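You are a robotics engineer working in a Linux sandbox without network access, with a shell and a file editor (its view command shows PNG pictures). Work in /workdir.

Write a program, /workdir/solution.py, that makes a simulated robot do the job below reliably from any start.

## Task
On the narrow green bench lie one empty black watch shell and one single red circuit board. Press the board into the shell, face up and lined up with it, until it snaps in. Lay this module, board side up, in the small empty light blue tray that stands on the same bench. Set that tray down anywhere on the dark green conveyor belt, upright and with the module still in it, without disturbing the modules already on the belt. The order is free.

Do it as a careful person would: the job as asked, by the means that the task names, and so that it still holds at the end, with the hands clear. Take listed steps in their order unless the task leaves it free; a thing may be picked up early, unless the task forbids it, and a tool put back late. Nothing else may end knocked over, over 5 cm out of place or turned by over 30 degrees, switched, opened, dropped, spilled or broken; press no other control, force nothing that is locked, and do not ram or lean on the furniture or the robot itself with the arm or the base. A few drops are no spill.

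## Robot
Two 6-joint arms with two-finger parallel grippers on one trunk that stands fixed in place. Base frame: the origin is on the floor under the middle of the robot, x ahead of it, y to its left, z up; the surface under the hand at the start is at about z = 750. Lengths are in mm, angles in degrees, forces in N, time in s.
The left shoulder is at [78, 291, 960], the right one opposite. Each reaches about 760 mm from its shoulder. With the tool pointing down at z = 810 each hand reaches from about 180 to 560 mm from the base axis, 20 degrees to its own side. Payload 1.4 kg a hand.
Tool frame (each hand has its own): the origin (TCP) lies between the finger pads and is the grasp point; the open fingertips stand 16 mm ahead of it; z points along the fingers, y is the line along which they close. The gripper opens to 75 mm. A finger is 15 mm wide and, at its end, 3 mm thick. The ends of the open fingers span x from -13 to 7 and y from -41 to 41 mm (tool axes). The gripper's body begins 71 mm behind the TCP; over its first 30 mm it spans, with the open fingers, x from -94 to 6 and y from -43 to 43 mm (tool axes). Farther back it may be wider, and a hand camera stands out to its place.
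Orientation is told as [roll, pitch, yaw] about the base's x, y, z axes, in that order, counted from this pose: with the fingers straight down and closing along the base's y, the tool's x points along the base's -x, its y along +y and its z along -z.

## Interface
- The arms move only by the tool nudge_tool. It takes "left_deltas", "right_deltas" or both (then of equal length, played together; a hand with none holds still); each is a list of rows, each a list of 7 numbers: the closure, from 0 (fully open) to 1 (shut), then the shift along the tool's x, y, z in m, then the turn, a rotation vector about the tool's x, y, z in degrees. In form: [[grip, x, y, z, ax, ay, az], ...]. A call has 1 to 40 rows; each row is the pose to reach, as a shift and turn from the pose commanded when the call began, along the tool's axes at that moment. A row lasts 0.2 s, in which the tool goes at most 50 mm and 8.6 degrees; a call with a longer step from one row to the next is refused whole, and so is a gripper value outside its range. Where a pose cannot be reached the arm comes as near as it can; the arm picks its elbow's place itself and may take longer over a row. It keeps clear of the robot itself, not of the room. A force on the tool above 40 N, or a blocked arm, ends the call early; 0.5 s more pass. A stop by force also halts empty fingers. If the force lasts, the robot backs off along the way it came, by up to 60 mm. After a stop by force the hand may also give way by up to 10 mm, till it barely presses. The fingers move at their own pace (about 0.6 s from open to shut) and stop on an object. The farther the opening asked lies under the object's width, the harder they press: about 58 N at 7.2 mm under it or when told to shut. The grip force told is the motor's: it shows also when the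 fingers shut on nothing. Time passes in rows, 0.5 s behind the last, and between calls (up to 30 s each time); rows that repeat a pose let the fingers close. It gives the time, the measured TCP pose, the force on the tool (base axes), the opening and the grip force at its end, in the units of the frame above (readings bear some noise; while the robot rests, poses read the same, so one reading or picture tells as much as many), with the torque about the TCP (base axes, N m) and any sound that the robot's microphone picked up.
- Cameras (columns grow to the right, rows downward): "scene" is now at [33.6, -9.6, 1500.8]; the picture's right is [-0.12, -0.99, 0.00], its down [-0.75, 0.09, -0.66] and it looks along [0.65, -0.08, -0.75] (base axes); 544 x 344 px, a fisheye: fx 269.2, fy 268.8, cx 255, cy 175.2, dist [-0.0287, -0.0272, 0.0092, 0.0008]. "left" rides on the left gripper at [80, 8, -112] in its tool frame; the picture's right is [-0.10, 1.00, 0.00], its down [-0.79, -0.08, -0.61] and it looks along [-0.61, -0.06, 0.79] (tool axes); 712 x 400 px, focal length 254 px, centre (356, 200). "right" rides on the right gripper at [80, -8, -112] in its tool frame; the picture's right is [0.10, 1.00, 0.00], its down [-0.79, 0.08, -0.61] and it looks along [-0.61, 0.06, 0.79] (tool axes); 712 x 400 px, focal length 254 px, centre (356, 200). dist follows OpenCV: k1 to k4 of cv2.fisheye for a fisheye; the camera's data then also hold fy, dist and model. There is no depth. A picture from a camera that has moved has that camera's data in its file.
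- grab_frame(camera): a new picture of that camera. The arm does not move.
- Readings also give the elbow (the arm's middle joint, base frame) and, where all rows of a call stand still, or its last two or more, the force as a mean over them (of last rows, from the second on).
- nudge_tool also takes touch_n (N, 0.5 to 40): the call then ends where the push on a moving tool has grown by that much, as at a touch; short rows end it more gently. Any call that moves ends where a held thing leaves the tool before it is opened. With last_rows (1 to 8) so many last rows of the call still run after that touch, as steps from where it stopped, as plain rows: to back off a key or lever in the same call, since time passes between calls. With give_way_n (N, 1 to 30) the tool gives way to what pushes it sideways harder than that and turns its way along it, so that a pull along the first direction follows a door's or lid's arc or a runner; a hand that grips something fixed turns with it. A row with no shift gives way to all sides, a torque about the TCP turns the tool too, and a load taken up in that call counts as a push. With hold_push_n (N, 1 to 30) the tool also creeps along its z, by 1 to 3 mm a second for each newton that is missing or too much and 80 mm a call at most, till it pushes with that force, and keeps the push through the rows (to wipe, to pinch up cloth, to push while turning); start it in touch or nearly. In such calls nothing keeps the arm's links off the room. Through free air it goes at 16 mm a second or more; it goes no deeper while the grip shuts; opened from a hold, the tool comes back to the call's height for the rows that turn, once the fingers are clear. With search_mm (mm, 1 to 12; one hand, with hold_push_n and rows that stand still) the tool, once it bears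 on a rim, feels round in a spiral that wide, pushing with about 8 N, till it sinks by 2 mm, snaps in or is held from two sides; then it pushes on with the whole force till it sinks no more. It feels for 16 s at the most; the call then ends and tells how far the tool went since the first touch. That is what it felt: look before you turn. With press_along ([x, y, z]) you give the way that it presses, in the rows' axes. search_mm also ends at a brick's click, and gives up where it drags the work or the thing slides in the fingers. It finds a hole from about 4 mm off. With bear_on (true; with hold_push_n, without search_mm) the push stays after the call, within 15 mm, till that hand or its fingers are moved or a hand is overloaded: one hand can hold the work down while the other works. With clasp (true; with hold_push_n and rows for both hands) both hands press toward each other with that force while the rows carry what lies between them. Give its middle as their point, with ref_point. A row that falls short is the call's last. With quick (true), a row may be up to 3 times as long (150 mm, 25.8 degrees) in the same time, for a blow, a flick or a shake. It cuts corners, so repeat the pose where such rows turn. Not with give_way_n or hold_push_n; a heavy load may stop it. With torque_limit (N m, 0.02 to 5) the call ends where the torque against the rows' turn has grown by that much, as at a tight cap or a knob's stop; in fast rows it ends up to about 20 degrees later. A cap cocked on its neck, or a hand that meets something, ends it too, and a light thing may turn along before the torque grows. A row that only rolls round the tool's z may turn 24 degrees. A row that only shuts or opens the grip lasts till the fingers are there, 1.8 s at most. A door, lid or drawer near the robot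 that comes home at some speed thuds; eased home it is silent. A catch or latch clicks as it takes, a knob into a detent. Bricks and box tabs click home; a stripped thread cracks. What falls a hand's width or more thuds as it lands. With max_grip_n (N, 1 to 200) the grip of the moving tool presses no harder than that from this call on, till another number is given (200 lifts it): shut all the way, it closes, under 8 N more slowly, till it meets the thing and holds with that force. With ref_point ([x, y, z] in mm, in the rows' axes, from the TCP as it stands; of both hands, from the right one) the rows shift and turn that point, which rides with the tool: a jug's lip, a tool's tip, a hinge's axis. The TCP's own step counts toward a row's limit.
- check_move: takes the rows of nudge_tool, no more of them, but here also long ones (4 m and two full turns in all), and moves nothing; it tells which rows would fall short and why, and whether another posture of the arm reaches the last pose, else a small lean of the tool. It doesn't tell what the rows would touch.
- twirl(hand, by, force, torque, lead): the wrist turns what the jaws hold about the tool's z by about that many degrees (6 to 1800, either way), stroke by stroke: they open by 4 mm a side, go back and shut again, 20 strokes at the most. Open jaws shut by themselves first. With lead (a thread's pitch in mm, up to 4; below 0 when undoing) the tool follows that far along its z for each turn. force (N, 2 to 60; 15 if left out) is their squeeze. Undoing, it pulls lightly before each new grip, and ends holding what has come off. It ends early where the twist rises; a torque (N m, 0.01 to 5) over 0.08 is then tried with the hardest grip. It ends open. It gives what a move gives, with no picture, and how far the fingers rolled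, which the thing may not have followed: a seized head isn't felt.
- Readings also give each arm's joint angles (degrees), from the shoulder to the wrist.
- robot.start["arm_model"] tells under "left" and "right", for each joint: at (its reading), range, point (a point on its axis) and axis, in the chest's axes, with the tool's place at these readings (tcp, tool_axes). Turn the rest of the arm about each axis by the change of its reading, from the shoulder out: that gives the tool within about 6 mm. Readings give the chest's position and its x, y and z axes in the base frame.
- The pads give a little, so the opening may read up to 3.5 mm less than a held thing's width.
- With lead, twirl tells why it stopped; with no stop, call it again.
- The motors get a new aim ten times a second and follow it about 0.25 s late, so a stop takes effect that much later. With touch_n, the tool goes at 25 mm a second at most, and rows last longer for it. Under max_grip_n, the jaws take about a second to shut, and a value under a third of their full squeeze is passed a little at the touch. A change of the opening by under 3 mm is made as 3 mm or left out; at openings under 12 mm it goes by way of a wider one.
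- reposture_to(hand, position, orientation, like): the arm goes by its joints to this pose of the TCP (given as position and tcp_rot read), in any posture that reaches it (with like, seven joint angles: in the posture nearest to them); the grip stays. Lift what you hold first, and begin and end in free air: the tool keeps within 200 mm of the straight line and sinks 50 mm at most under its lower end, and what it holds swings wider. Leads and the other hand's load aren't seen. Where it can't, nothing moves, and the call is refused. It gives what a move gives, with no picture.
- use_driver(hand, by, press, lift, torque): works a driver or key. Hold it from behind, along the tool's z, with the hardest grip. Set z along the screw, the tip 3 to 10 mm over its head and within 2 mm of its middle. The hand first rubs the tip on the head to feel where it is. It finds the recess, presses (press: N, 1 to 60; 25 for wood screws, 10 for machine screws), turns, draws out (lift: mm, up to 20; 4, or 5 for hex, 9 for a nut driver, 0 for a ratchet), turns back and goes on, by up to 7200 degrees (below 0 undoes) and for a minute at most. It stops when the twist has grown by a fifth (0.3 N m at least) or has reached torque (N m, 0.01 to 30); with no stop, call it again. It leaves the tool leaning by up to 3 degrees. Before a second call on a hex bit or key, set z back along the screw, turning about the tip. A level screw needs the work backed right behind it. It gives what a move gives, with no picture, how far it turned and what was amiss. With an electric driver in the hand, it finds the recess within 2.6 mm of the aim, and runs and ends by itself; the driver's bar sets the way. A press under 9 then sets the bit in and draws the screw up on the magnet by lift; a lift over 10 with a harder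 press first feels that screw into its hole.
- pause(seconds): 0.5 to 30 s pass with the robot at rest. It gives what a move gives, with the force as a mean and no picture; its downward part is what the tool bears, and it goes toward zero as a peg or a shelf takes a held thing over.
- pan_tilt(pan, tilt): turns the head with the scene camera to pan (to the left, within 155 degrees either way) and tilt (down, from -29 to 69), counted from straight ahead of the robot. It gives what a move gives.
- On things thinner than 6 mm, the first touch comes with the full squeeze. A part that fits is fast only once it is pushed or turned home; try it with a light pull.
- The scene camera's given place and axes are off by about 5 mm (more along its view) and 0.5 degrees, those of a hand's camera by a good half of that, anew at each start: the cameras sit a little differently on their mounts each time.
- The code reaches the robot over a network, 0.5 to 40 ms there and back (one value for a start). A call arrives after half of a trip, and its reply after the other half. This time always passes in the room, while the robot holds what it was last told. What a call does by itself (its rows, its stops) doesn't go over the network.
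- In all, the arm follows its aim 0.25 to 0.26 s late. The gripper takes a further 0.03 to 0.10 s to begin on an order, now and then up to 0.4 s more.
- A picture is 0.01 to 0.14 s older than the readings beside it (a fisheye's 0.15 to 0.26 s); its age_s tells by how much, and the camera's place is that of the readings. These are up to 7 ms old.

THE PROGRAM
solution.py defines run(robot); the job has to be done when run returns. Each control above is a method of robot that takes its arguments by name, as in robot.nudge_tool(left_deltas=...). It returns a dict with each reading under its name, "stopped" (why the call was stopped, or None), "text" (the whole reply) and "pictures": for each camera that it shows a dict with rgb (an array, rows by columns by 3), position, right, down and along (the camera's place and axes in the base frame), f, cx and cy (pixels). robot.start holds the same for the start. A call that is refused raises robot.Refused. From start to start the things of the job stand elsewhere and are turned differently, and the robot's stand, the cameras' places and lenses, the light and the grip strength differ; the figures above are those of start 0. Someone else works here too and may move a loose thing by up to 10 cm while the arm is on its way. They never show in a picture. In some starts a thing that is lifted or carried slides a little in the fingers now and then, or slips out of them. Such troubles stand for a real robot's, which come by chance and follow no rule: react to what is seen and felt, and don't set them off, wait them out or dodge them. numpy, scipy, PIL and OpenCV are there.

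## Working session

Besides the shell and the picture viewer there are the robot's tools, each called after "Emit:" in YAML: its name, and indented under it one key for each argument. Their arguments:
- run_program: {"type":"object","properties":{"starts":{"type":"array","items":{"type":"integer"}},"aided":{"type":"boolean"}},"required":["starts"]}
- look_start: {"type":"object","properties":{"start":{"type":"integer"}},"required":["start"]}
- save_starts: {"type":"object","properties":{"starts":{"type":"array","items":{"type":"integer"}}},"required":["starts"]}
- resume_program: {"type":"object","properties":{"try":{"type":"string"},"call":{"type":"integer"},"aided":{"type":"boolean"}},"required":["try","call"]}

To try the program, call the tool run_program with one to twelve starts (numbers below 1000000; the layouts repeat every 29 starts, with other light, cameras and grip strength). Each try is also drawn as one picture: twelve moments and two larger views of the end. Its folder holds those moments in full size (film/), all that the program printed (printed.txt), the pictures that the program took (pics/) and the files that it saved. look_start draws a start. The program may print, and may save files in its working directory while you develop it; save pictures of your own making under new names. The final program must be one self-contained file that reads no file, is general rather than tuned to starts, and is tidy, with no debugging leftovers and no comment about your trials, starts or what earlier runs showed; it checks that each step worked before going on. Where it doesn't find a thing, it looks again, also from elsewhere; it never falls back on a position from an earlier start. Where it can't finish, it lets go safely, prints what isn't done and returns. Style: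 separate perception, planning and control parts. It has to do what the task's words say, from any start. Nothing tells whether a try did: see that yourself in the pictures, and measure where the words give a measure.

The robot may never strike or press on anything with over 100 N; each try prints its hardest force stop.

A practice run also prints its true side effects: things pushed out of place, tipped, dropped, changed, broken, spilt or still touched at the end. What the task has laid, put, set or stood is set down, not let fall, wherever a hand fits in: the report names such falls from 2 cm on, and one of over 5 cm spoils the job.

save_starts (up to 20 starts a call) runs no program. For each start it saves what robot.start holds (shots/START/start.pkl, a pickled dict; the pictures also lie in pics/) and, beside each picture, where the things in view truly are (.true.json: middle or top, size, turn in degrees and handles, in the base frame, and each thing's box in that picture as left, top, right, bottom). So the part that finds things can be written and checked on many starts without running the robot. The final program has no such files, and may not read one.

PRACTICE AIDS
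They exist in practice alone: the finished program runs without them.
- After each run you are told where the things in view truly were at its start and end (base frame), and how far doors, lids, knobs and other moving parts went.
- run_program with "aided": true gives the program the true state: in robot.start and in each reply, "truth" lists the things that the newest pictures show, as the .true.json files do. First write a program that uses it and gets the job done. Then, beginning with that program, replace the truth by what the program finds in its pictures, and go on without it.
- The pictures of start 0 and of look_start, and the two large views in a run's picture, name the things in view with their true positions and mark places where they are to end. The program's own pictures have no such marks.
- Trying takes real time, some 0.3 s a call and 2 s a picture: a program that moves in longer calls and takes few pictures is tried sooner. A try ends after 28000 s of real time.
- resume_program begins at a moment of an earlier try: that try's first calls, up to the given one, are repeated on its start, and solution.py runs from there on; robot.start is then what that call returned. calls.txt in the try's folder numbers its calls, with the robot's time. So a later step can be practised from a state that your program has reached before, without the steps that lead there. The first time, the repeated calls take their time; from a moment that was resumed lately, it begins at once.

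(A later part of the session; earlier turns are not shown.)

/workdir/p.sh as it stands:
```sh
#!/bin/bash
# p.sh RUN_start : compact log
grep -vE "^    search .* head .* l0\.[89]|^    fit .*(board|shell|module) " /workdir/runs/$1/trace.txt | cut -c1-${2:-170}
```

```bash
cd /workdir; ./p.sh 028_start5 200 | tail -n +220; ls runs/028_start5*; 
```

```text
    route right (268.8,-220.0,860.0 t19.6,0.0 y180.0) 14 e-7
    search 495 hand module (291.9,-93.0,750.0 t0.0,0.0 y-20.0) l0.70
    route right (358.8,-220.0,860.0 t19.6,0.0 y180.0) 4 e6
    search 497 hand module (290.5,-101.0,750.0 t0.0,0.0 y-20.0) l0.72
    route right (314.3,63.4,792.9 t0.9,-2.1 y-71.8) 22 e9
>> 497 t503 lay_in_tray right (322.0,30.5,754.0 t0.0,0.0 y100.0) c0.16 ule[303, -94, 756]/-21/176 ray[321, 50, 774]/99/0 ard[312, -106, 754]/-21/176
>> 497 t503 pick module right  ule[303, -94, 756]/-21/176 ray[321, 50, 774]/99/0 ard[312, -106, 754]/-21/176
    search 501 hand module (298.5,-93.0,750.0 t0.0,0.0 y-20.0) l0.63
    shut 509 16.2
    route right (317.8,62.5,832.2 t-5.1,-10.5 y-74.0) 25 e-40
Trouble: there is no free way for the right arm
>> 512 t516 recover  ule[298, -99, 775]/-10/177 ray[321, 50, 774]/99/0 ard[310, -109, 772]/-10/177
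>> 516 t525 set_down  ule[298, -99, 775]/-10/177 ray[321, 50, 774]/99/0 ard[310, -109, 772]/-10/177
    touch True 18.2 [-0.4, 1.0, 6.2]
    release module ule[268, -279, 763]/95/167 ray[321, 50, 774]/99/0 ard[275, -266, 758]/95/167
>> 531 t538 survey ule[268, -279, 763]/95/167 ray[321, 50, 774]/99/0 ard[275, -266, 758]/95/167
    search 535 head module (257.8,-254.9,750.0 t0.0,0.0 y-40.0) l0.65
    search 535 head module (331.1,32.2,754.0 t0.0,0.0 y90.0) l0.43
    search 537 head module (266.8,-275.9,750.0 t0.0,0.0 y110.0) l0.66
    search 537 head module (329.6,36.6,754.0 t0.0,0.0 y90.0) l0.45
    search 539 head module (265.7,-272.3,750.0 t0.0,0.0 y110.0) l0.64
    search 539 head module (326.8,46.4,754.0 t0.0,0.0 y90.0) l0.46
    route left (364.4,59.9,849.0 t-14.6,-2.6 y100.0) 23 e12
    slide 543 (315.1,37.0,750.0 t0.0,0.0 y-80.0) 0.96
    fit 543 tray (314.7,35.7,748.8 t0.8,3.9 y-80.6) moved [ 1.1 -0.7 -1.2 -1.4 -3.7 -0.7]
    search 543 hand module (293.0,96.0,754.0 t0.0,0.0 y-80.0) l0.59
    route left (200.0,460.0,960.0 t0.0,0.0 y-150.0) 23 e12
    route right (268.8,-220.0,860.0 t19.6,0.0 y180.0) 15 e-6
    search 548 hand module (269.4,-286.4,750.0 t0.0,0.0 y90.0) l0.73
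    route right (314.3,63.4,792.9 t0.9,-2.1 y-71.8) 15 e11
>> 548 t571 lay_in_tray right (322.0,30.5,754.0 t0.0,0.0 y100.0) c0.35 ule[267, -281, 756]/97/176 ray[321, 50, 774]/99/0 ard[273, -267, 754]/97/176
>> 548 t571 pick module right  ule[267, -281, 756]/97/176 ray[321, 50, 774]/99/0 ard[273, -267, 754]/97/176
    route right (267.6,-252.7,834.9 t0.5,-2.2 y-81.8) 22 e5
    search 553 hand module (274.8,-279.7,750.0 t0.0,0.0 y100.0) l0.50
Trouble: the module is not under the hand
>> 553 t579 recover  ule[267, -281, 756]/97/176 ray[321, 50, 774]/99/0 ard[273, -267, 754]/97/176
>> 553 t579 survey ule[267, -281, 756]/97/176 ray[321, 50, 774]/99/0 ard[273, -267, 754]/97/176
    search 557 head module (259.9,-254.8,750.0 t0.0,0.0 y-40.0) l0.63
    search 557 head module (329.1,38.3,754.0 t0.0,0.0 y90.0) l0.43
    search 559 head module (260.6,-255.0,750.0 t0.0,0.0 y-50.0) l0.66
    search 559 head module (329.6,36.6,754.0 t0.0,0.0 y90.0) l0.45
    search 561 head module (257.4,-253.8,750.0 t0.0,0.0 y-40.0) l0.63
    search 561 head module (328.8,40.2,754.0 t0.0,0.0 y90.0) l0.46
    route left (364.4,59.9,849.0 t-14.6,-2.6 y100.0) 23 e12
    slide 565 (315.1,37.0,750.0 t0.0,0.0 y-80.0) 0.95
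    fit 565 tray (314.8,35.9,749.0 t1.0,3.9 y-80.7) moved [ 1.  -0.5 -1.  -1.7 -3.7 -0.7]
    search 565 hand module (293.0,94.7,754.0 t0.0,0.0 y-80.0) l0.58
    route left (200.0,460.0,960.0 t0.0,0.0 y-150.0) 23 e12
    route right (268.8,-220.0,860.0 t19.6,0.0 y180.0) 12 e-6
    search 570 hand module (269.4,-285.1,750.0 t0.0,0.0 y90.0) l0.73
>> 570 t612 lay_in_tray right (322.0,30.5,754.0 t0.0,0.0 y100.0) c0.50 ule[267, -281, 756]/97/176 ray[321, 50, 774]/99/0 ard[273, -267, 754]/97/176
>> 570 t612 pick module right  ule[267, -281, 756]/97/176 ray[321, 50, 774]/99/0 ard[273, -267, 754]/97/176
    route right (267.6,-251.4,834.9 t0.5,-2.2 y-81.8) 22 e4
    search 575 hand module (274.8,-279.7,750.0 t0.0,0.0 y100.0) l0.51
Trouble: the module is not under the hand
>> 575 t620 recover  ule[267, -281, 756]/97/176 ray[321, 50, 774]/99/0 ard[273, -267, 754]/97/176
>> 575 t620 survey ule[267, -281, 756]/97/176 ray[321, 50, 774]/99/0 ard[273, -267, 754]/97/176
    search 579 head module (257.8,-254.8,750.0 t0.0,0.0 y-40.0) l0.65
    search 579 head module (331.1,32.2,754.0 t0.0,0.0 y90.0) l0.44
    search 581 head module (258.5,-255.0,750.0 t0.0,0.0 y-40.0) l0.65
    search 581 head module (329.6,36.6,754.0 t0.0,0.0 y90.0) l0.46
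    search 583 head module (257.4,-253.7,750.0 t0.0,0.0 y-40.0) l0.64
    search 583 head module (328.8,38.2,754.0 t0.0,0.0 y90.0) l0.44
    route left (364.4,59.9,849.0 t-14.6,-2.6 y100.0) 23 e12
    slide 587 (315.1,37.0,750.0 t0.0,0.0 y-80.0) 0.95
    fit 587 tray (315.4,35.4,748.5 t0.9,4.1 y-80.6) moved [ 1.6 -0.  -1.5 -1.5 -3.9 -0.6]
    search 587 hand module (293.0,96.0,754.0 t0.0,0.0 y-80.0) l0.58
    route left (200.0,460.0,960.0 t0.0,0.0 y-150.0) 23 e13
    route right (268.8,-220.0,860.0 t19.6,0.0 y180.0) 12 e-6
    search 592 hand module (269.4,-286.4,750.0 t0.0,0.0 y90.0) l0.75
    route right (314.3,63.4,792.9 t0.9,-2.1 y-71.8) 15 e11
    route right (299.0,-131.5,788.9 t-1.7,-1.5 y-141.8) 11 e13
>> 592 t653 lay_in_tray right (322.0,30.5,754.0 t0.0,0.0 y100.0) c0.95 ule[267, -281, 756]/97/176 ray[321, 50, 774]/99/0 ard[273, -267, 754]/97/176
>> 592 t653 pick module right  ule[267, -281, 756]/97/176 ray[321, 50, 774]/99/0 ard[273, -267, 754]/97/176
    route right (267.6,-252.7,834.9 t0.5,-2.2 y-81.8) 22 e5
    search 597 hand module (274.8,-279.7,750.0 t0.0,0.0 y100.0) l0.49
Trouble: the module is not under the hand
>> 597 t662 recover  ule[267, -281, 756]/97/176 ray[321, 50, 774]/99/0 ard[273, -267, 754]/97/176
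>> 597 t662 survey ule[267, -281, 756]/97/176 ray[321, 50, 774]/99/0 ard[273, -267, 754]/97/176
    search 601 head module (259.9,-254.9,750.0 t0.0,0.0 y-40.0) l0.63
    search 601 head module (329.1,40.4,754.0 t0.0,0.0 y90.0) l0.44
    search 603 head module (260.6,-255.0,750.0 t0.0,0.0 y-50.0) l0.65
    search 603 head module (329.6,38.7,754.0 t0.0,0.0 y90.0) l0.45
    search 605 head module (259.5,-251.7,750.0 t0.0,0.0 y-50.0) l0.64
    search 605 head module (326.8,46.4,754.0 t0.0,0.0 y90.0) l0.45
    route left (364.4,59.9,849.0 t-14.6,-2.6 y100.0) 23 e12
    slide 609 (315.1,37.0,750.0 t0.0,0.0 y-80.0) 0.95
    fit 609 tray (315.1,35.4,749.2 t1.0,3.9 y-80.7) moved [ 1.5 -0.3 -0.8 -1.6 -3.7 -0.8]
    search 609 hand module (293.0,94.7,754.0 t0.0,0.0 y-80.0) l0.59
    route left (200.0,460.0,960.0 t0.0,0.0 y-150.0) 23 e12
    route right (268.8,-220.0,860.0 t19.6,0.0 y180.0) 15 e-6
    search 614 hand module (269.4,-286.4,750.0 t0.0,0.0 y90.0) l0.75
    route right (314.3,63.4,792.9 t0.9,-2.1 y-71.8) 15 e11
    route right (299.0,-131.5,788.9 t-1.7,-1.5 y-141.8) 11 e13
>> 614 t695 lay_in_tray right (322.0,30.5,754.0 t0.0,0.0 y100.0) c1.70 ule[267, -281, 756]/97/176 ray[321, 50, 774]/99/0 ard[273, -267, 754]/97/176
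>> 614 t695 pick module right  ule[267, -281, 756]/97/176 ray[321, 50, 774]/99/0 ard[273, -267, 754]/97/176
    route right (267.6,-252.7,834.9 t0.5,-2.2 y-81.8) 22 e4
    search 619 hand module (274.8,-279.7,750.0 t0.0,0.0 y100.0) l0.50
Trouble: the module is not under the hand
>> 619 t704 recover  ule[267, -281, 756]/97/176 ray[321, 50, 774]/99/0 ard[273, -267, 754]/97/176
>> 619 t704 survey ule[267, -281, 756]/97/176 ray[321, 50, 774]/99/0 ard[273, -267, 754]/97/176
    search 623 head module (266.1,-273.5,750.0 t0.0,0.0 y110.0) l0.63
    search 623 head module (331.1,32.2,754.0 t0.0,0.0 y90.0) l0.44
    search 625 head module (260.6,-255.0,750.0 t0.0,0.0 y-50.0) l0.65
    search 625 head module (329.6,38.7,754.0 t0.0,0.0 y90.0) l0.45
    search 627 head module (257.4,-253.7,750.0 t0.0,0.0 y-40.0) l0.63
    search 627 head module (326.8,46.4,754.0 t0.0,0.0 y90.0) l0.43
    route left (364.4,59.9,849.0 t-14.6,-2.6 y100.0) 23 e12
    slide 631 (315.1,37.0,750.0 t0.0,0.0 y-80.0) 0.95
    fit 631 tray (314.8,35.7,748.7 t1.0,3.9 y-80.6) moved [ 1.2 -0.5 -1.3 -1.6 -3.7 -0.6]
    search 631 hand module (293.0,94.7,754.0 t0.0,0.0 y-80.0) l0.58
    route left (200.0,460.0,960.0 t0.0,0.0 y-150.0) 23 e12
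    route right (268.8,-220.0,860.0 t19.6,0.0 y180.0) 12 e-6
    search 636 hand module (269.4,-286.4,750.0 t0.0,0.0 y90.0) l0.75
    route right (314.3,63.4,792.9 t0.9,-2.1 y-71.8) 15 e11
    route right (299.0,-131.5,788.9 t-1.7,-1.5 y-141.8) 11 e13
>> 636 t737 lay_in_tray right (322.0,30.5,754.0 t0.0,0.0 y100.0) c2.75 ule[267, -281, 756]/97/176 ray[321, 50, 774]/99/0 ard[273, -267, 754]/97/176
>> 636 t737 pick module right  ule[267, -281, 756]/97/176 ray[321, 50, 774]/99/0 ard[273, -267, 754]/97/176
    route right (267.6,-252.7,834.9 t0.5,-2.2 y-81.8) 22 e5
    search 641 hand module (274.8,-279.7,750.0 t0.0,0.0 y100.0) l0.52
Trouble: the module is not under the hand
>> 641 t746 recover  ule[267, -281, 756]/97/176 ray[321, 50, 774]/99/0 ard[273, -267, 754]/97/176
>> 641 t746 survey ule[267, -281, 756]/97/176 ray[321, 50, 774]/99/0 ard[273, -267, 754]/97/176
    search 645 head module (259.9,-254.9,750.0 t0.0,0.0 y-40.0) l0.63
    search 645 head module (331.1,34.2,754.0 t0.0,0.0 y90.0) l0.43
    search 647 head module (258.5,-255.0,750.0 t0.0,0.0 y-40.0) l0.66
    search 647 head module (329.6,38.7,754.0 t0.0,0.0 y90.0) l0.43
    search 649 head module (257.4,-253.7,750.0 t0.0,0.0 y-40.0) l0.63
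    search 649 head module (328.9,42.3,754.0 t0.0,0.0 y90.0) l0.44
    route left (364.4,59.9,849.0 t-14.6,-2.6 y100.0) 23 e12
    slide 653 (315.1,37.0,750.0 t0.0,0.0 y-80.0) 0.95
    fit 653 tray (314.6,35.7,748.7 t1.1,4.0 y-80.7) moved [ 1.2 -0.7 -1.3 -1.8 -3.8 -0.7]
    search 653 hand module (293.0,96.0,754.0 t0.0,0.0 y-80.0) l0.59
    route left (200.0,460.0,960.0 t0.0,0.0 y-150.0) 23 e12
    route right (268.8,-220.0,860.0 t19.6,0.0 y180.0) 12 e-6
    search 658 hand module (269.4,-286.4,750.0 t0.0,0.0 y90.0) l0.74
    route right (312.8,28.3,792.9 t-0.9,2.1 y-71.8) 33 e11
    route right (331.3,-181.7,788.9 t1.5,-1.7 y128.2) 6 e13
>> 658 t779 lay_in_tray right (305.1,61.2,754.0 t0.0,0.0 y-80.0) c3.68 ule[267, -281, 756]/97/176 ray[321, 50, 774]/99/0 ard[273, -267, 754]/97/176
>> 658 t779 pick module right  ule[267, -281, 756]/97/176 ray[321, 50, 774]/99/0 ard[273, -267, 754]/97/176
    route right (267.6,-252.7,834.9 t0.5,-2.2 y98.2) 19 e5
    search 662 hand module (266.8,-278.4,750.0 t0.0,0.0 y100.0) l0.67
    shut 670 16.2
    route right (318.5,27.7,829.9 t0.9,2.6 y-77.7) 31 e11
    slide 676 (318.4,58.9,750.0 t0.0,0.0 y-73.0) 0.96
    fit 676 tray (321.3,58.1,752.7 t-0.5,-0.8 y-76.8) moved [ 1.6  2.6  2.7  0.7  0.7 -3.8]
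    fit 679 tray (323.0,56.9,751.5 t-0.5,-0.9 y-77.2) moved [ 1.6  1.4 -1.1  0.   0.  -0.4]
>> 679 t809 set_down  ule[316, 62, 783]/-73/174 ray[321, 50, 774]/99/0 ard[312, 48, 781]/-73/174
    touch True 1.5 [0.2, 2.6, 3.9]
    release module ule[316, 63, 764]/-69/168 ray[321, 50, 774]/99/0 ard[313, 48, 762]/-70/168
>> 688 t817 survey ule[316, 63, 764]/-69/168 ray[321, 50, 774]/99/0 ard[313, 48, 762]/-70/168
    search 692 head module (464.9,281.6,750.0 t0.0,0.0 y0.0) l0.56
>> 692 t826 carry tray left (608.2,30.0,746.0 t0.0,0.0 y-130.0) c0.19 ule[314, 63, 760]/-76/176 ray[321, 50, 774]/99/0 ard[313, 48, 762]/-70/168
>> 692 t826 pick tray left  ule[314, 63, 760]/-76/176 ray[321, 50, 774]/99/0 ard[313, 48, 762]/-70/168
    slide 697 (301.3,34.5,750.0 t0.0,0.0 y-80.0) 0.85
    fit 697 tray (306.7,35.6,744.0 t-1.0,4.3 y-80.9) moved [-0.1  5.4 -6.   0.3 -4.4 -0.9]
    fit 700 tray (306.7,36.9,742.1 t-0.7,4.4 y-81.1) moved [-1.4  0.2 -1.7 -0.3 -0.1 -0.2]
    fit 702 tray (308.4,38.7,740.3 t-0.7,4.5 y-81.1) moved [-1.7  1.9 -1.7 -0.1 -0.1  0. ]
    shut 703 5.5
    fit 705 tray (307.1,39.1,755.6 t0.3,7.8 y-81.5) moved [-0.3  1.2 -0.  -0.7 -3.1 -0.6]
    fit 708 tray (602.3,33.0,759.2 t1.5,-1.3 y-130.8) moved [-0.6 -0.7 -1.7 -0.8  0.7 -0.6]
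>> 708 t848 set_down  ule[604, 54, 772]/-125/171 ray[599, 39, 785]/50/7 ard[590, 48, 770]/-125/171
    touch True 3.9 [1.0, 0.1, 1.9]
    release tray ule[609, 52, 765]/-124/173 ray[604, 37, 778]/51/5 ard[595, 46, 762]/-124/173
>> 717 t855 survey ule[609, 52, 765]/-124/173 ray[604, 37, 778]/51/5 ard[595, 46, 762]/-124/173
    route left (200.0,460.0,960.0 t0.0,0.0 y-150.0) 37 e9
    search 721 head module (464.9,279.6,750.0 t0.0,0.0 y0.0) l0.59
    search 721 head module (588.3,54.9,754.0 t0.0,0.0 y-120.0) l0.77
Done: the tray stands on the belt with the module in it.
calls 721 t 865.8 cpu 157
calls.txt
film
film.png
log.pkl
pics
printed.txt
solution.py
trace.txt
```

```bash
cd /workdir; cat src/h_plan.py src/k_arm.py
```

```text
# --------------------------------------------------------------------------------------
# Planning: clearance, routes and the choice of hand, grasp and place
# --------------------------------------------------------------------------------------

@dataclass
class Plan:
    """Which hand takes a thing how, the pose to bring it to, and how awkward all that is."""
    hand: str
    grasp: np.ndarray
    goal: np.ndarray
    cost: float


def distance_to(boxes, points):
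    """From points to the nearest box; negative inside of one."""
    points, nearest = points.astype(np.float32), np.full(points.shape[:-1], 100.0, np.float32)
    for box in boxes:
        frame = inv(box.pose).astype(np.float32)
        near = np.abs(points[..., 1] - box.pose[1, 3]) < np.abs(box.pose[1, :3]) @ box.half + 70
        beyond = np.abs(points[near] @ frame[:3, :3].T + frame[:3, 3]) - box.half.astype(np.float32)
        gaps = np.sqrt((np.maximum(beyond, 0) ** 2).sum(-1)) + np.minimum(beyond.max(-1), 0)
        nearest[near] = np.minimum(nearest[near], gaps)
    return nearest


def arm_balls(chain, joints):
    """The middles of the balls that make up an arm from the elbow on."""
    _, elbow, wrist, hub, axis = chain.links(joints)
    return np.stack([elbow + share * (wrist - elbow) for share in np.linspace(0, 1, 9)]
                    + [hub + length * axis for length in (0, 28, 56)], -2)


def unease(ease):
    """A cost that is 1 with no room at all and fades with more of it."""
    return np.exp(-np.maximum(ease, -40) / 6.0)


def distances(poses, pose):
    """The level distances of many poses from one."""
    return np.linalg.norm(poses[:, :2, 3] - pose[:2, 3], axis=1)


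def grid_poses(xs, ys, yaws, height):
    turns = [turn(z=yaw) for yaw in yaws]
    return np.array([shift(x, y, height) @ turned for x in xs for y in ys for turned in turns])


class Planner:
    """Chooses moves by their ease: the least room, in mm, to any obstacle or limit of the arm."""
    ARM_RADIUS = 35.0
    AMPLE = 20.0
    NEAREST_X = 190.0
    EXTRA_MOVE = 0.3
    TOO_AWKWARD = 1.2
    VIEWINGS = np.array([shift(0, y, 28) @ SEATING for y in (46, -60)])
    BODY = [Box.between((-100, -437, 733), (175, 437, 858)),
            Box.between((0, 240, 858), (130, 360, 1030)), Box.between((0, -360, 858), (130, -240, 1030))]
    SIGHT_LINE = np.array([(34, -10, -32), (34, 10, -32)])

    def __init__(self, chains, layout, things, mishaps):
        """The mishaps are, for each hand, the tool poses at or on the way to which something went wrong."""
        self.chains, self.layout, self.things, self.mishaps = chains, layout, things, mishaps

    def obstacles(self, *ignored):
        return self.layout.boxes + [box for thing in self.things if thing not in ignored for box in thing.boxes()]

    def ease(self, hand, tools, points, boxes):
        """The ease of tool poses; the points, in the tool frame, are the gripper and its load."""
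        chain = self.chains[hand]
        joints = chain.solve(tools)
        ease = np.minimum(chain.slack(joints) - 2, 0.6 * (joints[..., 2] - 20))
        possible = ease > -5
        tools, balls = tools[possible], arm_balls(chain, joints[possible])
        places = points @ np.swapaxes(tools[:, :3, :3], 1, 2) + tools[:, None, :3, 3]
        room = np.minimum(distance_to(boxes + self.BODY, places).min(-1),
                          distance_to(boxes, balls).min(-1) - self.ARM_RADIUS)
        ease[possible] = np.minimum(ease[possible], room)
        return np.where(possible, ease, -40)

    @staticmethod
    def outfit(gap, thing=None, held=None):
        """The points of the gripper and of what it holds."""
        return gripper_points(gap) if thing is None else np.vstack([gripper_points(gap), apply(held, thing.points)])

    def access(self, thing, hand, grasp, poses, loaded, ignored=()):
        """The cost of coming down to a thing at some poses, or of coming down with it."""
        lifts = np.array([shift(z=lift) for lift in ((0, 22) if thing.shape is TRAY else (0, 28, 56))])
        points = np.vstack([self.outfit(thing.opening, thing if loaded else None, inv(grasp)), self.SIGHT_LINE])
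        tools, boxes = poses @ grasp, self.obstacles(thing, *ignored)
        tries = sum((distances(tools, tool) < 30) & (tools[:, :3, 0] @ tool[:3, 0] > 0.9)
                    for tool in self.mishaps[hand])
        return unease(self.ease(hand, lifts[:, None] @ tools, points, boxes).min(0)) + 0.15 * tries ** 2

    def table(self, thing, poses, loaded, ignored=()):
        """The access costs by hand and grasp (rows) and by pose (columns)."""
        return np.array([self.access(thing, hand, grasp, poses, loaded, ignored) + cost / 2
                         for hand in HANDS for grasp, cost in thing.grasps])

    def transfer(self, thing, goals, goal_costs=0.0):
        """The best way to bring a thing to one of the goals in one go."""
        costs = self.table(thing, thing.pose[None], False) + self.table(thing, goals, True) + goal_costs
        plans = [Plan(hand, grasp, goals[row.argmin()], row.min())
                 for (hand, (grasp, _)), row in zip(product(HANDS, thing.grasps), costs)]
        best, lift = None, shift(z=22)
        for plan in sorted(plans, key=lambda plan: plan.cost)[:5]:
            if best is None or plan.cost < best.cost:
                _, ease = self.route(plan.hand, lift @ thing.pose @ plan.grasp, lift @ plan.goal @ plan.grasp,
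                                     thing.width, thing, inv(plan.grasp))
                plan.cost += max(unease(ease) - unease(7) - plan.cost / 2, 0)
                best = plan if best is None or plan.cost < best.cost else best
        return best

    def onward(self, thing, spots, goals, goal_costs=0.0, ignored=()):
        """For each spot, the cost of bringing a thing from there to one of the goals."""
        arrival = (self.table(thing, goals, True, ignored) + goal_costs).min(1, keepdims=True)
        return (self.table(thing, spots, False, ignored) + arrival).min(0)

    def spots(self, thing):
        """Poses on the bench, and a cost for being far from where the thing is, or beyond the tray."""
        margin = 75 if thing.shape is TRAY else 62
        poses = grid_poses(np.linspace(self.layout.edge + margin, self.layout.rail - margin + 15, 4),
                           np.arange(-300, 301, 30), range(-180, 180, 30), BENCH_Z)
        turned = np.abs(wrap(np.array([yaw_of(pose) for pose in poses]) - yaw_of(thing.pose)))
        tray_y = next(other.pose[1, 3] for other in self.things if other.shape is TRAY)
        beyond = (poses[:, 1, 3] - tray_y) * (thing.pose[1, 3] - tray_y) < 0
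        return poses, distances(poses, thing.pose) / 3000 + turned / 4000 + 0.3 * beyond

    def refuge(self, hand, thing, held, clutter):
        """The best spot for a thing in the hand that keeps it and the fingers clear of the clutter."""
        spots, detour = self.spots(thing)
        points = apply(inv(held), self.outfit(thing.opening, thing, held))
        places = points[points[:, 2] < TRAY_SIZE[2] + 6] @ np.swapaxes(spots[:, :2, :3], 1, 2) + spots[:, None, :2, 3]
        room = KDTree(clutter).query(places, distance_upper_bound=80)[0].min(-1)
        crowding = np.minimum(unease((room - 15) / 2), 1.5)
        return spots[(self.access(thing, hand, inv(held), spots, True) + detour + crowding).argmin()]

    def next_move(self, thing, goals, goal_costs=0.0):
        """A move to a goal or, if that is much better, to a spot from which to go on: (plan, is it the last)."""
        direct = self.transfer(thing, goals, goal_costs)
        if direct.cost > 2 * self.EXTRA_MOVE:
            spots, detour = self.spots(thing)
            relay = self.transfer(thing, spots, detour + self.onward(thing, spots, goals, goal_costs))
            if relay.cost + self.EXTRA_MOVE < direct.cost:
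                return relay, False
        return direct, True

    def in_tray(self, module, tray):
        """Poses of the module on the tray's floor, with a cost for lying off its middle."""
        middle = inv(shift(*module.walls[0].pose[:2, 3]))
        places = [(x, yaw) for x in (-10, 0, 10, 20) for yaw in (-15, 0, 15)]
        poses = [tray.pose @ turn(z=end) @ shift(-x, 0, TRAY_FLOOR[2]) @ turn(z=yaw) @ middle
                 for end in (0, 180) for x, yaw in places]
        return np.array(poses), np.array([abs(x) / 600 for x, _ in places] * 2)

    def on_belt(self, tray):
        """Poses of the tray wholly on the belt, with a cost for being near its edge or far away."""
        poses, costs = [], []
        for yaw in range(-180, 180, 10):
            depth = np.abs(turn(z=yaw)[0, :2]) @ TRAY_SIZE[:2] / 2
            for margin, cost in ((14, 0.12), (22, 0.04), (30, 0.0)):
                for y in range(-360, 361, 30):
                    poses.append(shift(self.layout.belt + depth + margin, y, BELT_Z) @ turn(z=yaw))
                    costs.append(cost + abs(y - tray.pose[1, 3]) / 5000)
        return np.array(poses), np.array(costs)

    def viewings(self, hand, board, shell, sites):
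        """For either side of the shell at some sites, the cost of holding the board there to see the shell."""
        return np.array([self.access(board, hand, board.grasps[0][0], shift(z=-20) @ sites @ pose, True, (shell,))
                         for pose in self.VIEWINGS]) * [[1.0], [1.2]]

    def insertion(self, hand, board, shell, sites):
        """The cost of putting the board into the shell at some sites."""
        return np.maximum(self.access(board, hand, board.grasps[0][0], sites @ SEATING, True, (shell,)),
                          self.viewings(hand, board, shell, sites).min(0))

    def prepare(self, shell, board, module, tray):
        """The hand for the assembly, and a move that it needs first: (hand, thing, plan) or (hand, None, None)."""
        grasp = board.grasps[0][0]
        picks = {hand: self.access(board, hand, grasp, board.pose[None], False, (shell,))[0] for hand in HANDS}
        spots, detour = self.spots(shell)
        sites = np.concatenate([shell.pose[None], spots])
        onward = self.onward(module, sites, *self.in_tray(module, tray), ignored=(shell, board))
        costs = {hand: self.insertion(hand, board, shell, sites) + min(picks[hand], 1.0)
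                 + np.minimum(onward, onward.min() + 0.8 * self.EXTRA_MOVE) for hand in HANDS}
        hand = min(HANDS, key=lambda hand: costs[hand].min())
        blocking = self.access(board, hand, grasp, board.pose[None], False)[0] - picks[hand]
        plan = self.transfer(shell, spots, detour + costs[hand][1:])
        if plan.cost + self.EXTRA_MOVE < costs[hand][0] + blocking:
            return hand, *self._unblocked(shell, plan, tray, board)
        if picks[hand] > 2 * self.EXTRA_MOVE:
            spots, detour = self.spots(board)
            plan = self.transfer(board, spots, detour + self.access(board, hand, grasp, spots, False))
            if plan.cost < picks[hand] + 0.5:
                return hand, *self._unblocked(board, plan, tray, shell)
        return hand, None, None

    def _unblocked(self, thing, plan, tray, other):
        """The move of a thing or, if the tray stands in its way, a move of the tray first: (thing, plan)."""
        if plan.cost > self.TOO_AWKWARD and apart(tray.pose, thing.pose) < 170:
            spots, detour = self.spots(tray)
            room = np.minimum(distances(spots, thing.pose), distances(spots, other.pose))
            aside = self.transfer(tray, spots, detour + unease((room - 170) / 3))
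            if aside.cost < plan.cost:
                return tray, aside
        return thing, plan

    def press(self, module, *parts):
        """The hand and the pose of its shut fingers, in the module's frame, for pressing the board home."""
        plans = [Plan(hand, pose, module.pose,
                      cost + 0.05 * HANDS.index(hand) + self.access(module, hand, pose, module.pose[None], False, parts)[0])
                 for hand in HANDS for pose, cost in PRESSES]
        return min(plans, key=lambda plan: plan.cost)

    def lookouts(self, hand):
        """Tool poses, best first, from which the camera sees its fingertips against the bare bench."""
        x = (self.layout.edge + self.layout.rail) / 2
        places = grid_poses((x - 35, x, x + 35), range(-300, 301, 30), [0], BENCH_Z)
        tools = places @ pinch((-45, 0), 0, 70)
        backdrop = at(np.array(list(product((-35, 0, 35), (-70, -35, 0, 35, 70)))), 0)
        bare = distance_to(self.obstacles(), places[:, None, :3, 3] + backdrop).min(-1)
        ease = self.ease(hand, tools, gripper_points(FULL_GAP), self.obstacles())
        away = np.abs(tools[:, 1, 3] - self.chains[hand].foot[1])
        return tools[np.argsort(3 * unease(ease) + np.exp(-bare / 12) + away / 3000)]

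    def hover(self, hand, tool, gap):
        """The highest place over a tool pose that leaves room, or else the one that leaves most."""
        poses = np.array([shift(z=lift) @ tool for lift in (68, 56, 44, 32)])
        return poses[np.minimum(self.ease(hand, poses, gripper_points(gap), self.obstacles()), 12).argmax()]

    def route(self, hand, start, goal, gap, load=None, held=None, high=False):
        """Poses from start to goal, and their ease. Where the straight way is tight, it bends toward the robot.

        An empty hand keeps higher than the tray. A load keeps over the bench, and low unless told otherwise.
        """
        chain, points = self.chains[hand], self.outfit(gap, load, held)
        boxes = self.obstacles(load) + [Box.between((0, -2000, 0), (2000, 2000, BENCH_Z))]
        if load is None or high:
            boxes.append(Box.between((0, -2000, 0), (self.layout.rail - 30, 2000, BENCH_Z + TRAY_SIZE[2] + 4)))
        line = [start] + chain.line(start, goal, 25)
        near, far = sorted((start[0, 3], goal[0, 3]))
        ways = [(line, 0.0)]
        for x, share in product((near + (far - near) / 3, near, near - 40, near - 90), (0.5, 0.2, 0.8, 0.0, 1.0)):
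            bend = line[round(share * (len(line) - 1))].copy()
            bend[0, 3] = max(x, min(near, self.NEAREST_X))
            if load:
                bend[0, 3] += max(self.layout.edge + 35 - apply(bend @ held, load.points)[:, 0].mean(), 0)
            way = [start] + chain.line(start, bend, 25) + chain.line(bend, goal, 25)
            ways.append((way, 0.03 + max(near - x, 0) / 500))
        best = None
        for way, cost in ways:
            if best is None or cost < best[0]:
                poses, ease = self._lifted(hand, np.array(way), points, boxes)
                cost += unease(ease).max() + 0.1 * np.maximum(unease(ease) - unease(self.AMPLE), 0).sum()
                if best is None or cost < best[0]:
                    best = cost, poses, ease.min()
        corners = [start, *best[1], goal]
        return [pose for first, last in zip(corners, corners[1:])
                for pose in chain.line(first, last, 32, 7.5) if not np.allclose(first, last)], best[2]

    def _lifted(self, hand, poses, points, boxes):
        """The poses of a way, each raised as far as it or its neighbours need, and their ease."""
        lifts, steps = np.arange(0, 131, 6.0), np.arange(len(poses))
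        eases = self.ease(hand, np.array([shift(z=lift) for lift in lifts])[:, None] @ poses, points, boxes)
        reluctance = 0.05 * lifts + 0.55 * np.maximum(lifts - 18, 0)
        needed = lifts[(np.minimum(eases, self.AMPLE) - reluctance[:, None]).argmax(0)]
        poses[:, 2, 3] += (needed - 14 * np.abs(steps[:, None] - steps)).max(1)
        return poses, self.ease(hand, poses, points, boxes)


# --------------------------------------------------------------------------------------
# Control: one arm
# --------------------------------------------------------------------------------------

class Arm:
    """Moves one arm. Its joints trail their command by friction, so the command leads by as much."""
    MOST_ROWS = 20
    FRICTION_LAG = np.array([0.2, 0.55, 0.3, 0.3, 0.28, 0.2])
    STIFFNESS = np.array([80.0, 80.0, 80.0, 10.0, 10.0, 10.0]) * np.radians(1) ** 2 * 1000

    def __init__(self, robot, hand):
        self.robot, self.hand, self.reading = robot, hand, robot.start
        self.chain = Chain(robot.start["arm_model"][hand], np.array(robot.start["chest position"]))
        self.mount, self.calibrated, self.heard_snap = nominal_mount(hand), False, False
        self.closure = 1 - min(self.gap, FULL_GAP) / FULL_GAP
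        self.command, self.in_step = self.pose, False

    @property
    def pose(self):
        return shift(*self._read("position")) @ turn(*self._read("tcp_rot")) @ DOWN

    @property
    def gap(self):
        return self._read("finger_gap")

    def _read(self, name):
        return self.reading[f"{self.hand}_{name}"]

    def picture(self):
        return self.robot.grab_frame(camera=self.hand)["pictures"][self.hand]

    def photo(self):
        return hand_photo(self.picture(), self.pose, self.mount, self.gap)

    def calibrate(self):
        """Find the camera's place from pictures of the fingertips. True if that worked."""
        shots = []
        for gap in (62, 45, 29):
            self.grip(gap)
            shots.append((self.picture(), self.gap))
        mount = fit_mount(shots, self.mount)
        if mount is not None:
            self.mount, self.calibrated = mount, True
        return self.calibrated

    def get_in_step(self):
        """Give an absolute command, so that it is known exactly. Only in free air."""
        if not self.in_step:
            self.command = self.pose
            self.reading = self.robot.reposture_to(hand=self.hand, position=self._read("position"),
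                                                   orientation=self._read("tcp_rot"))
            self.in_step = True

    def send(self, commands, **options):
        """Play commanded poses, one to a row, with more rows where a step is too long for one."""
        steps = []
        for first, last in zip([self.command, *commands], commands):
            twist = to_twist(inv(first) @ last)
            count = int(max(norm(twist[:3]) / 46, norm(twist[3:]) / 8.2)) + 1
            steps += [first @ from_twist(twist * row / count) for row in range(1, count + 1)]
        for first in range(0, len(steps), self.MOST_ROWS):
            batch = steps[first:first + self.MOST_ROWS]
            twists = [to_twist(inv(self.command) @ pose) * ([0.001] * 3 + [1] * 3) for pose in batch]
            rows = [[float(self.closure)] + twist.tolist() for twist in twists]
            self.reading = self.robot.nudge_tool(**{f"{self.hand}_deltas": rows}, **options)
            self.command = batch[-1]
            self.heard_snap |= any("snap" in line for line in self.reading["text"].splitlines() if "heard" in line)
            if self.reading["stopped"] or "out of reach" in self.reading["text"]:
                self.command, self.in_step = self.pose, False
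                raise Trouble(self.reading["stopped"] or f"the {self.hand} arm fell short")

    def follow(self, poses):
        """Pass through poses, leading each joint in the way that it has to go."""
        joints = self.chain.solve(self.pose)
        lead, commands = self.chain.solve(self.command) - joints, []
        for wanted in self.chain.solve(np.array(poses)):
            way, share = np.sign(wanted - joints), np.clip(np.abs(wanted - joints) / 0.12, 0, 1)
            lead += share * (way * np.clip(way * lead, self.FRICTION_LAG, 2.5 * self.FRICTION_LAG) - lead)
            commands.append(self.chain.forward(wanted + lead))
            joints = wanted
        self.send(commands)

    def move(self, goal, step=35.0):
        """Go along a straight line, by so many mm in a row."""
        self.follow(self.chain.line(self.pose, goal, step))

    def _ramp(self, joints, rows=3):
        first = self.chain.solve(self.command)
        self.send([self.chain.forward(first + (joints - first) * (row + 1) / rows) for row in range(rows)])

    def _slopes(self, held, axes):
        """How a frame on the tool shifts and turns along some axes, for a degree of each joint."""
        joints = self.chain.solve(self.pose)
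        origin = shift(*(self.pose @ held - axes)[:3, 3]) @ axes
        riding = inv(self.chain.forward(joints)) @ origin
        return np.array([to_twist(inv(origin) @ self.chain.forward(joints + 0.1 * probe) @ riding) / 0.1
                         for probe in np.eye(6)]).T

    def creep(self, down, held, goal):
        """Sink a little with shoulder and elbow, and steer a held frame toward a goal with the wrist.

        No heavy joint has to turn back for this, so none sticks or jumps.
        """
        sideways, change = [0, 1, 5], np.zeros(6)
        error = -to_twist(inv(goal) @ self.pose @ held)[sideways]
        change[1:3] = np.linalg.lstsq(self._slopes(held, np.eye(4))[:3, 1:3], [0, 0, -down], rcond=None)[0]
        change[3:] = np.clip(0.7 * np.linalg.solve(self._slopes(held, goal)[sideways, 3:], error), -0.8, 0.8)
        command = self.chain.solve(self.command)
        lead, way = command - self.chain.solve(self.pose), np.sign(change)
        least = self.FRICTION_LAG * [0, 1, 1, 0.5, 0.5, 0.5]
        slack = way * np.maximum(least - way * lead, 0) * np.clip(np.abs(change) / 0.12, 0, 1)
        self._ramp(command + change + slack)

    @property
    def held_up(self):
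        """How far the hand stays above its command."""
        return self.pose[2, 3] - self.command[2, 3]

    def touch_down(self, most):
        """Go on downward in small steps until the hand no longer follows. False if it touched nothing."""
        self.move(shift(z=-2) @ self.pose)
        heights = [self.pose[2, 3]]
        for _ in range(int(most / 2.5) + 3):
            self.send([shift(z=-1.25 * row) @ self.command for row in (1, 2)])
            heights.append(self.pose[2, 3])
            if len(heights) > 3 and heights[-4] - heights[-1] < 2.0:
                self.send([shift(z=4) @ self.command])
                return True
        return False

    def push_until_snap(self, most):
        """Press straight down with the fingertips, harder and harder, and ease off again."""
        per_newton = -self._slopes(shift(z=TIP_Z), np.eye(4))[2] / self.STIFFNESS
        relaxed = self.chain.solve(self.command)
        for force in np.arange(3.0, most, 3.0):
            self._ramp(relaxed + force * per_newton)
            if self.heard_snap:
                break
        self._ramp(relaxed, rows=6)

    def grip(self, gap, force=200):
        self.closure = float(np.clip(1 - gap / FULL_GAP, 0, 1))
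        self.send([self.command], max_grip_n=force)
```

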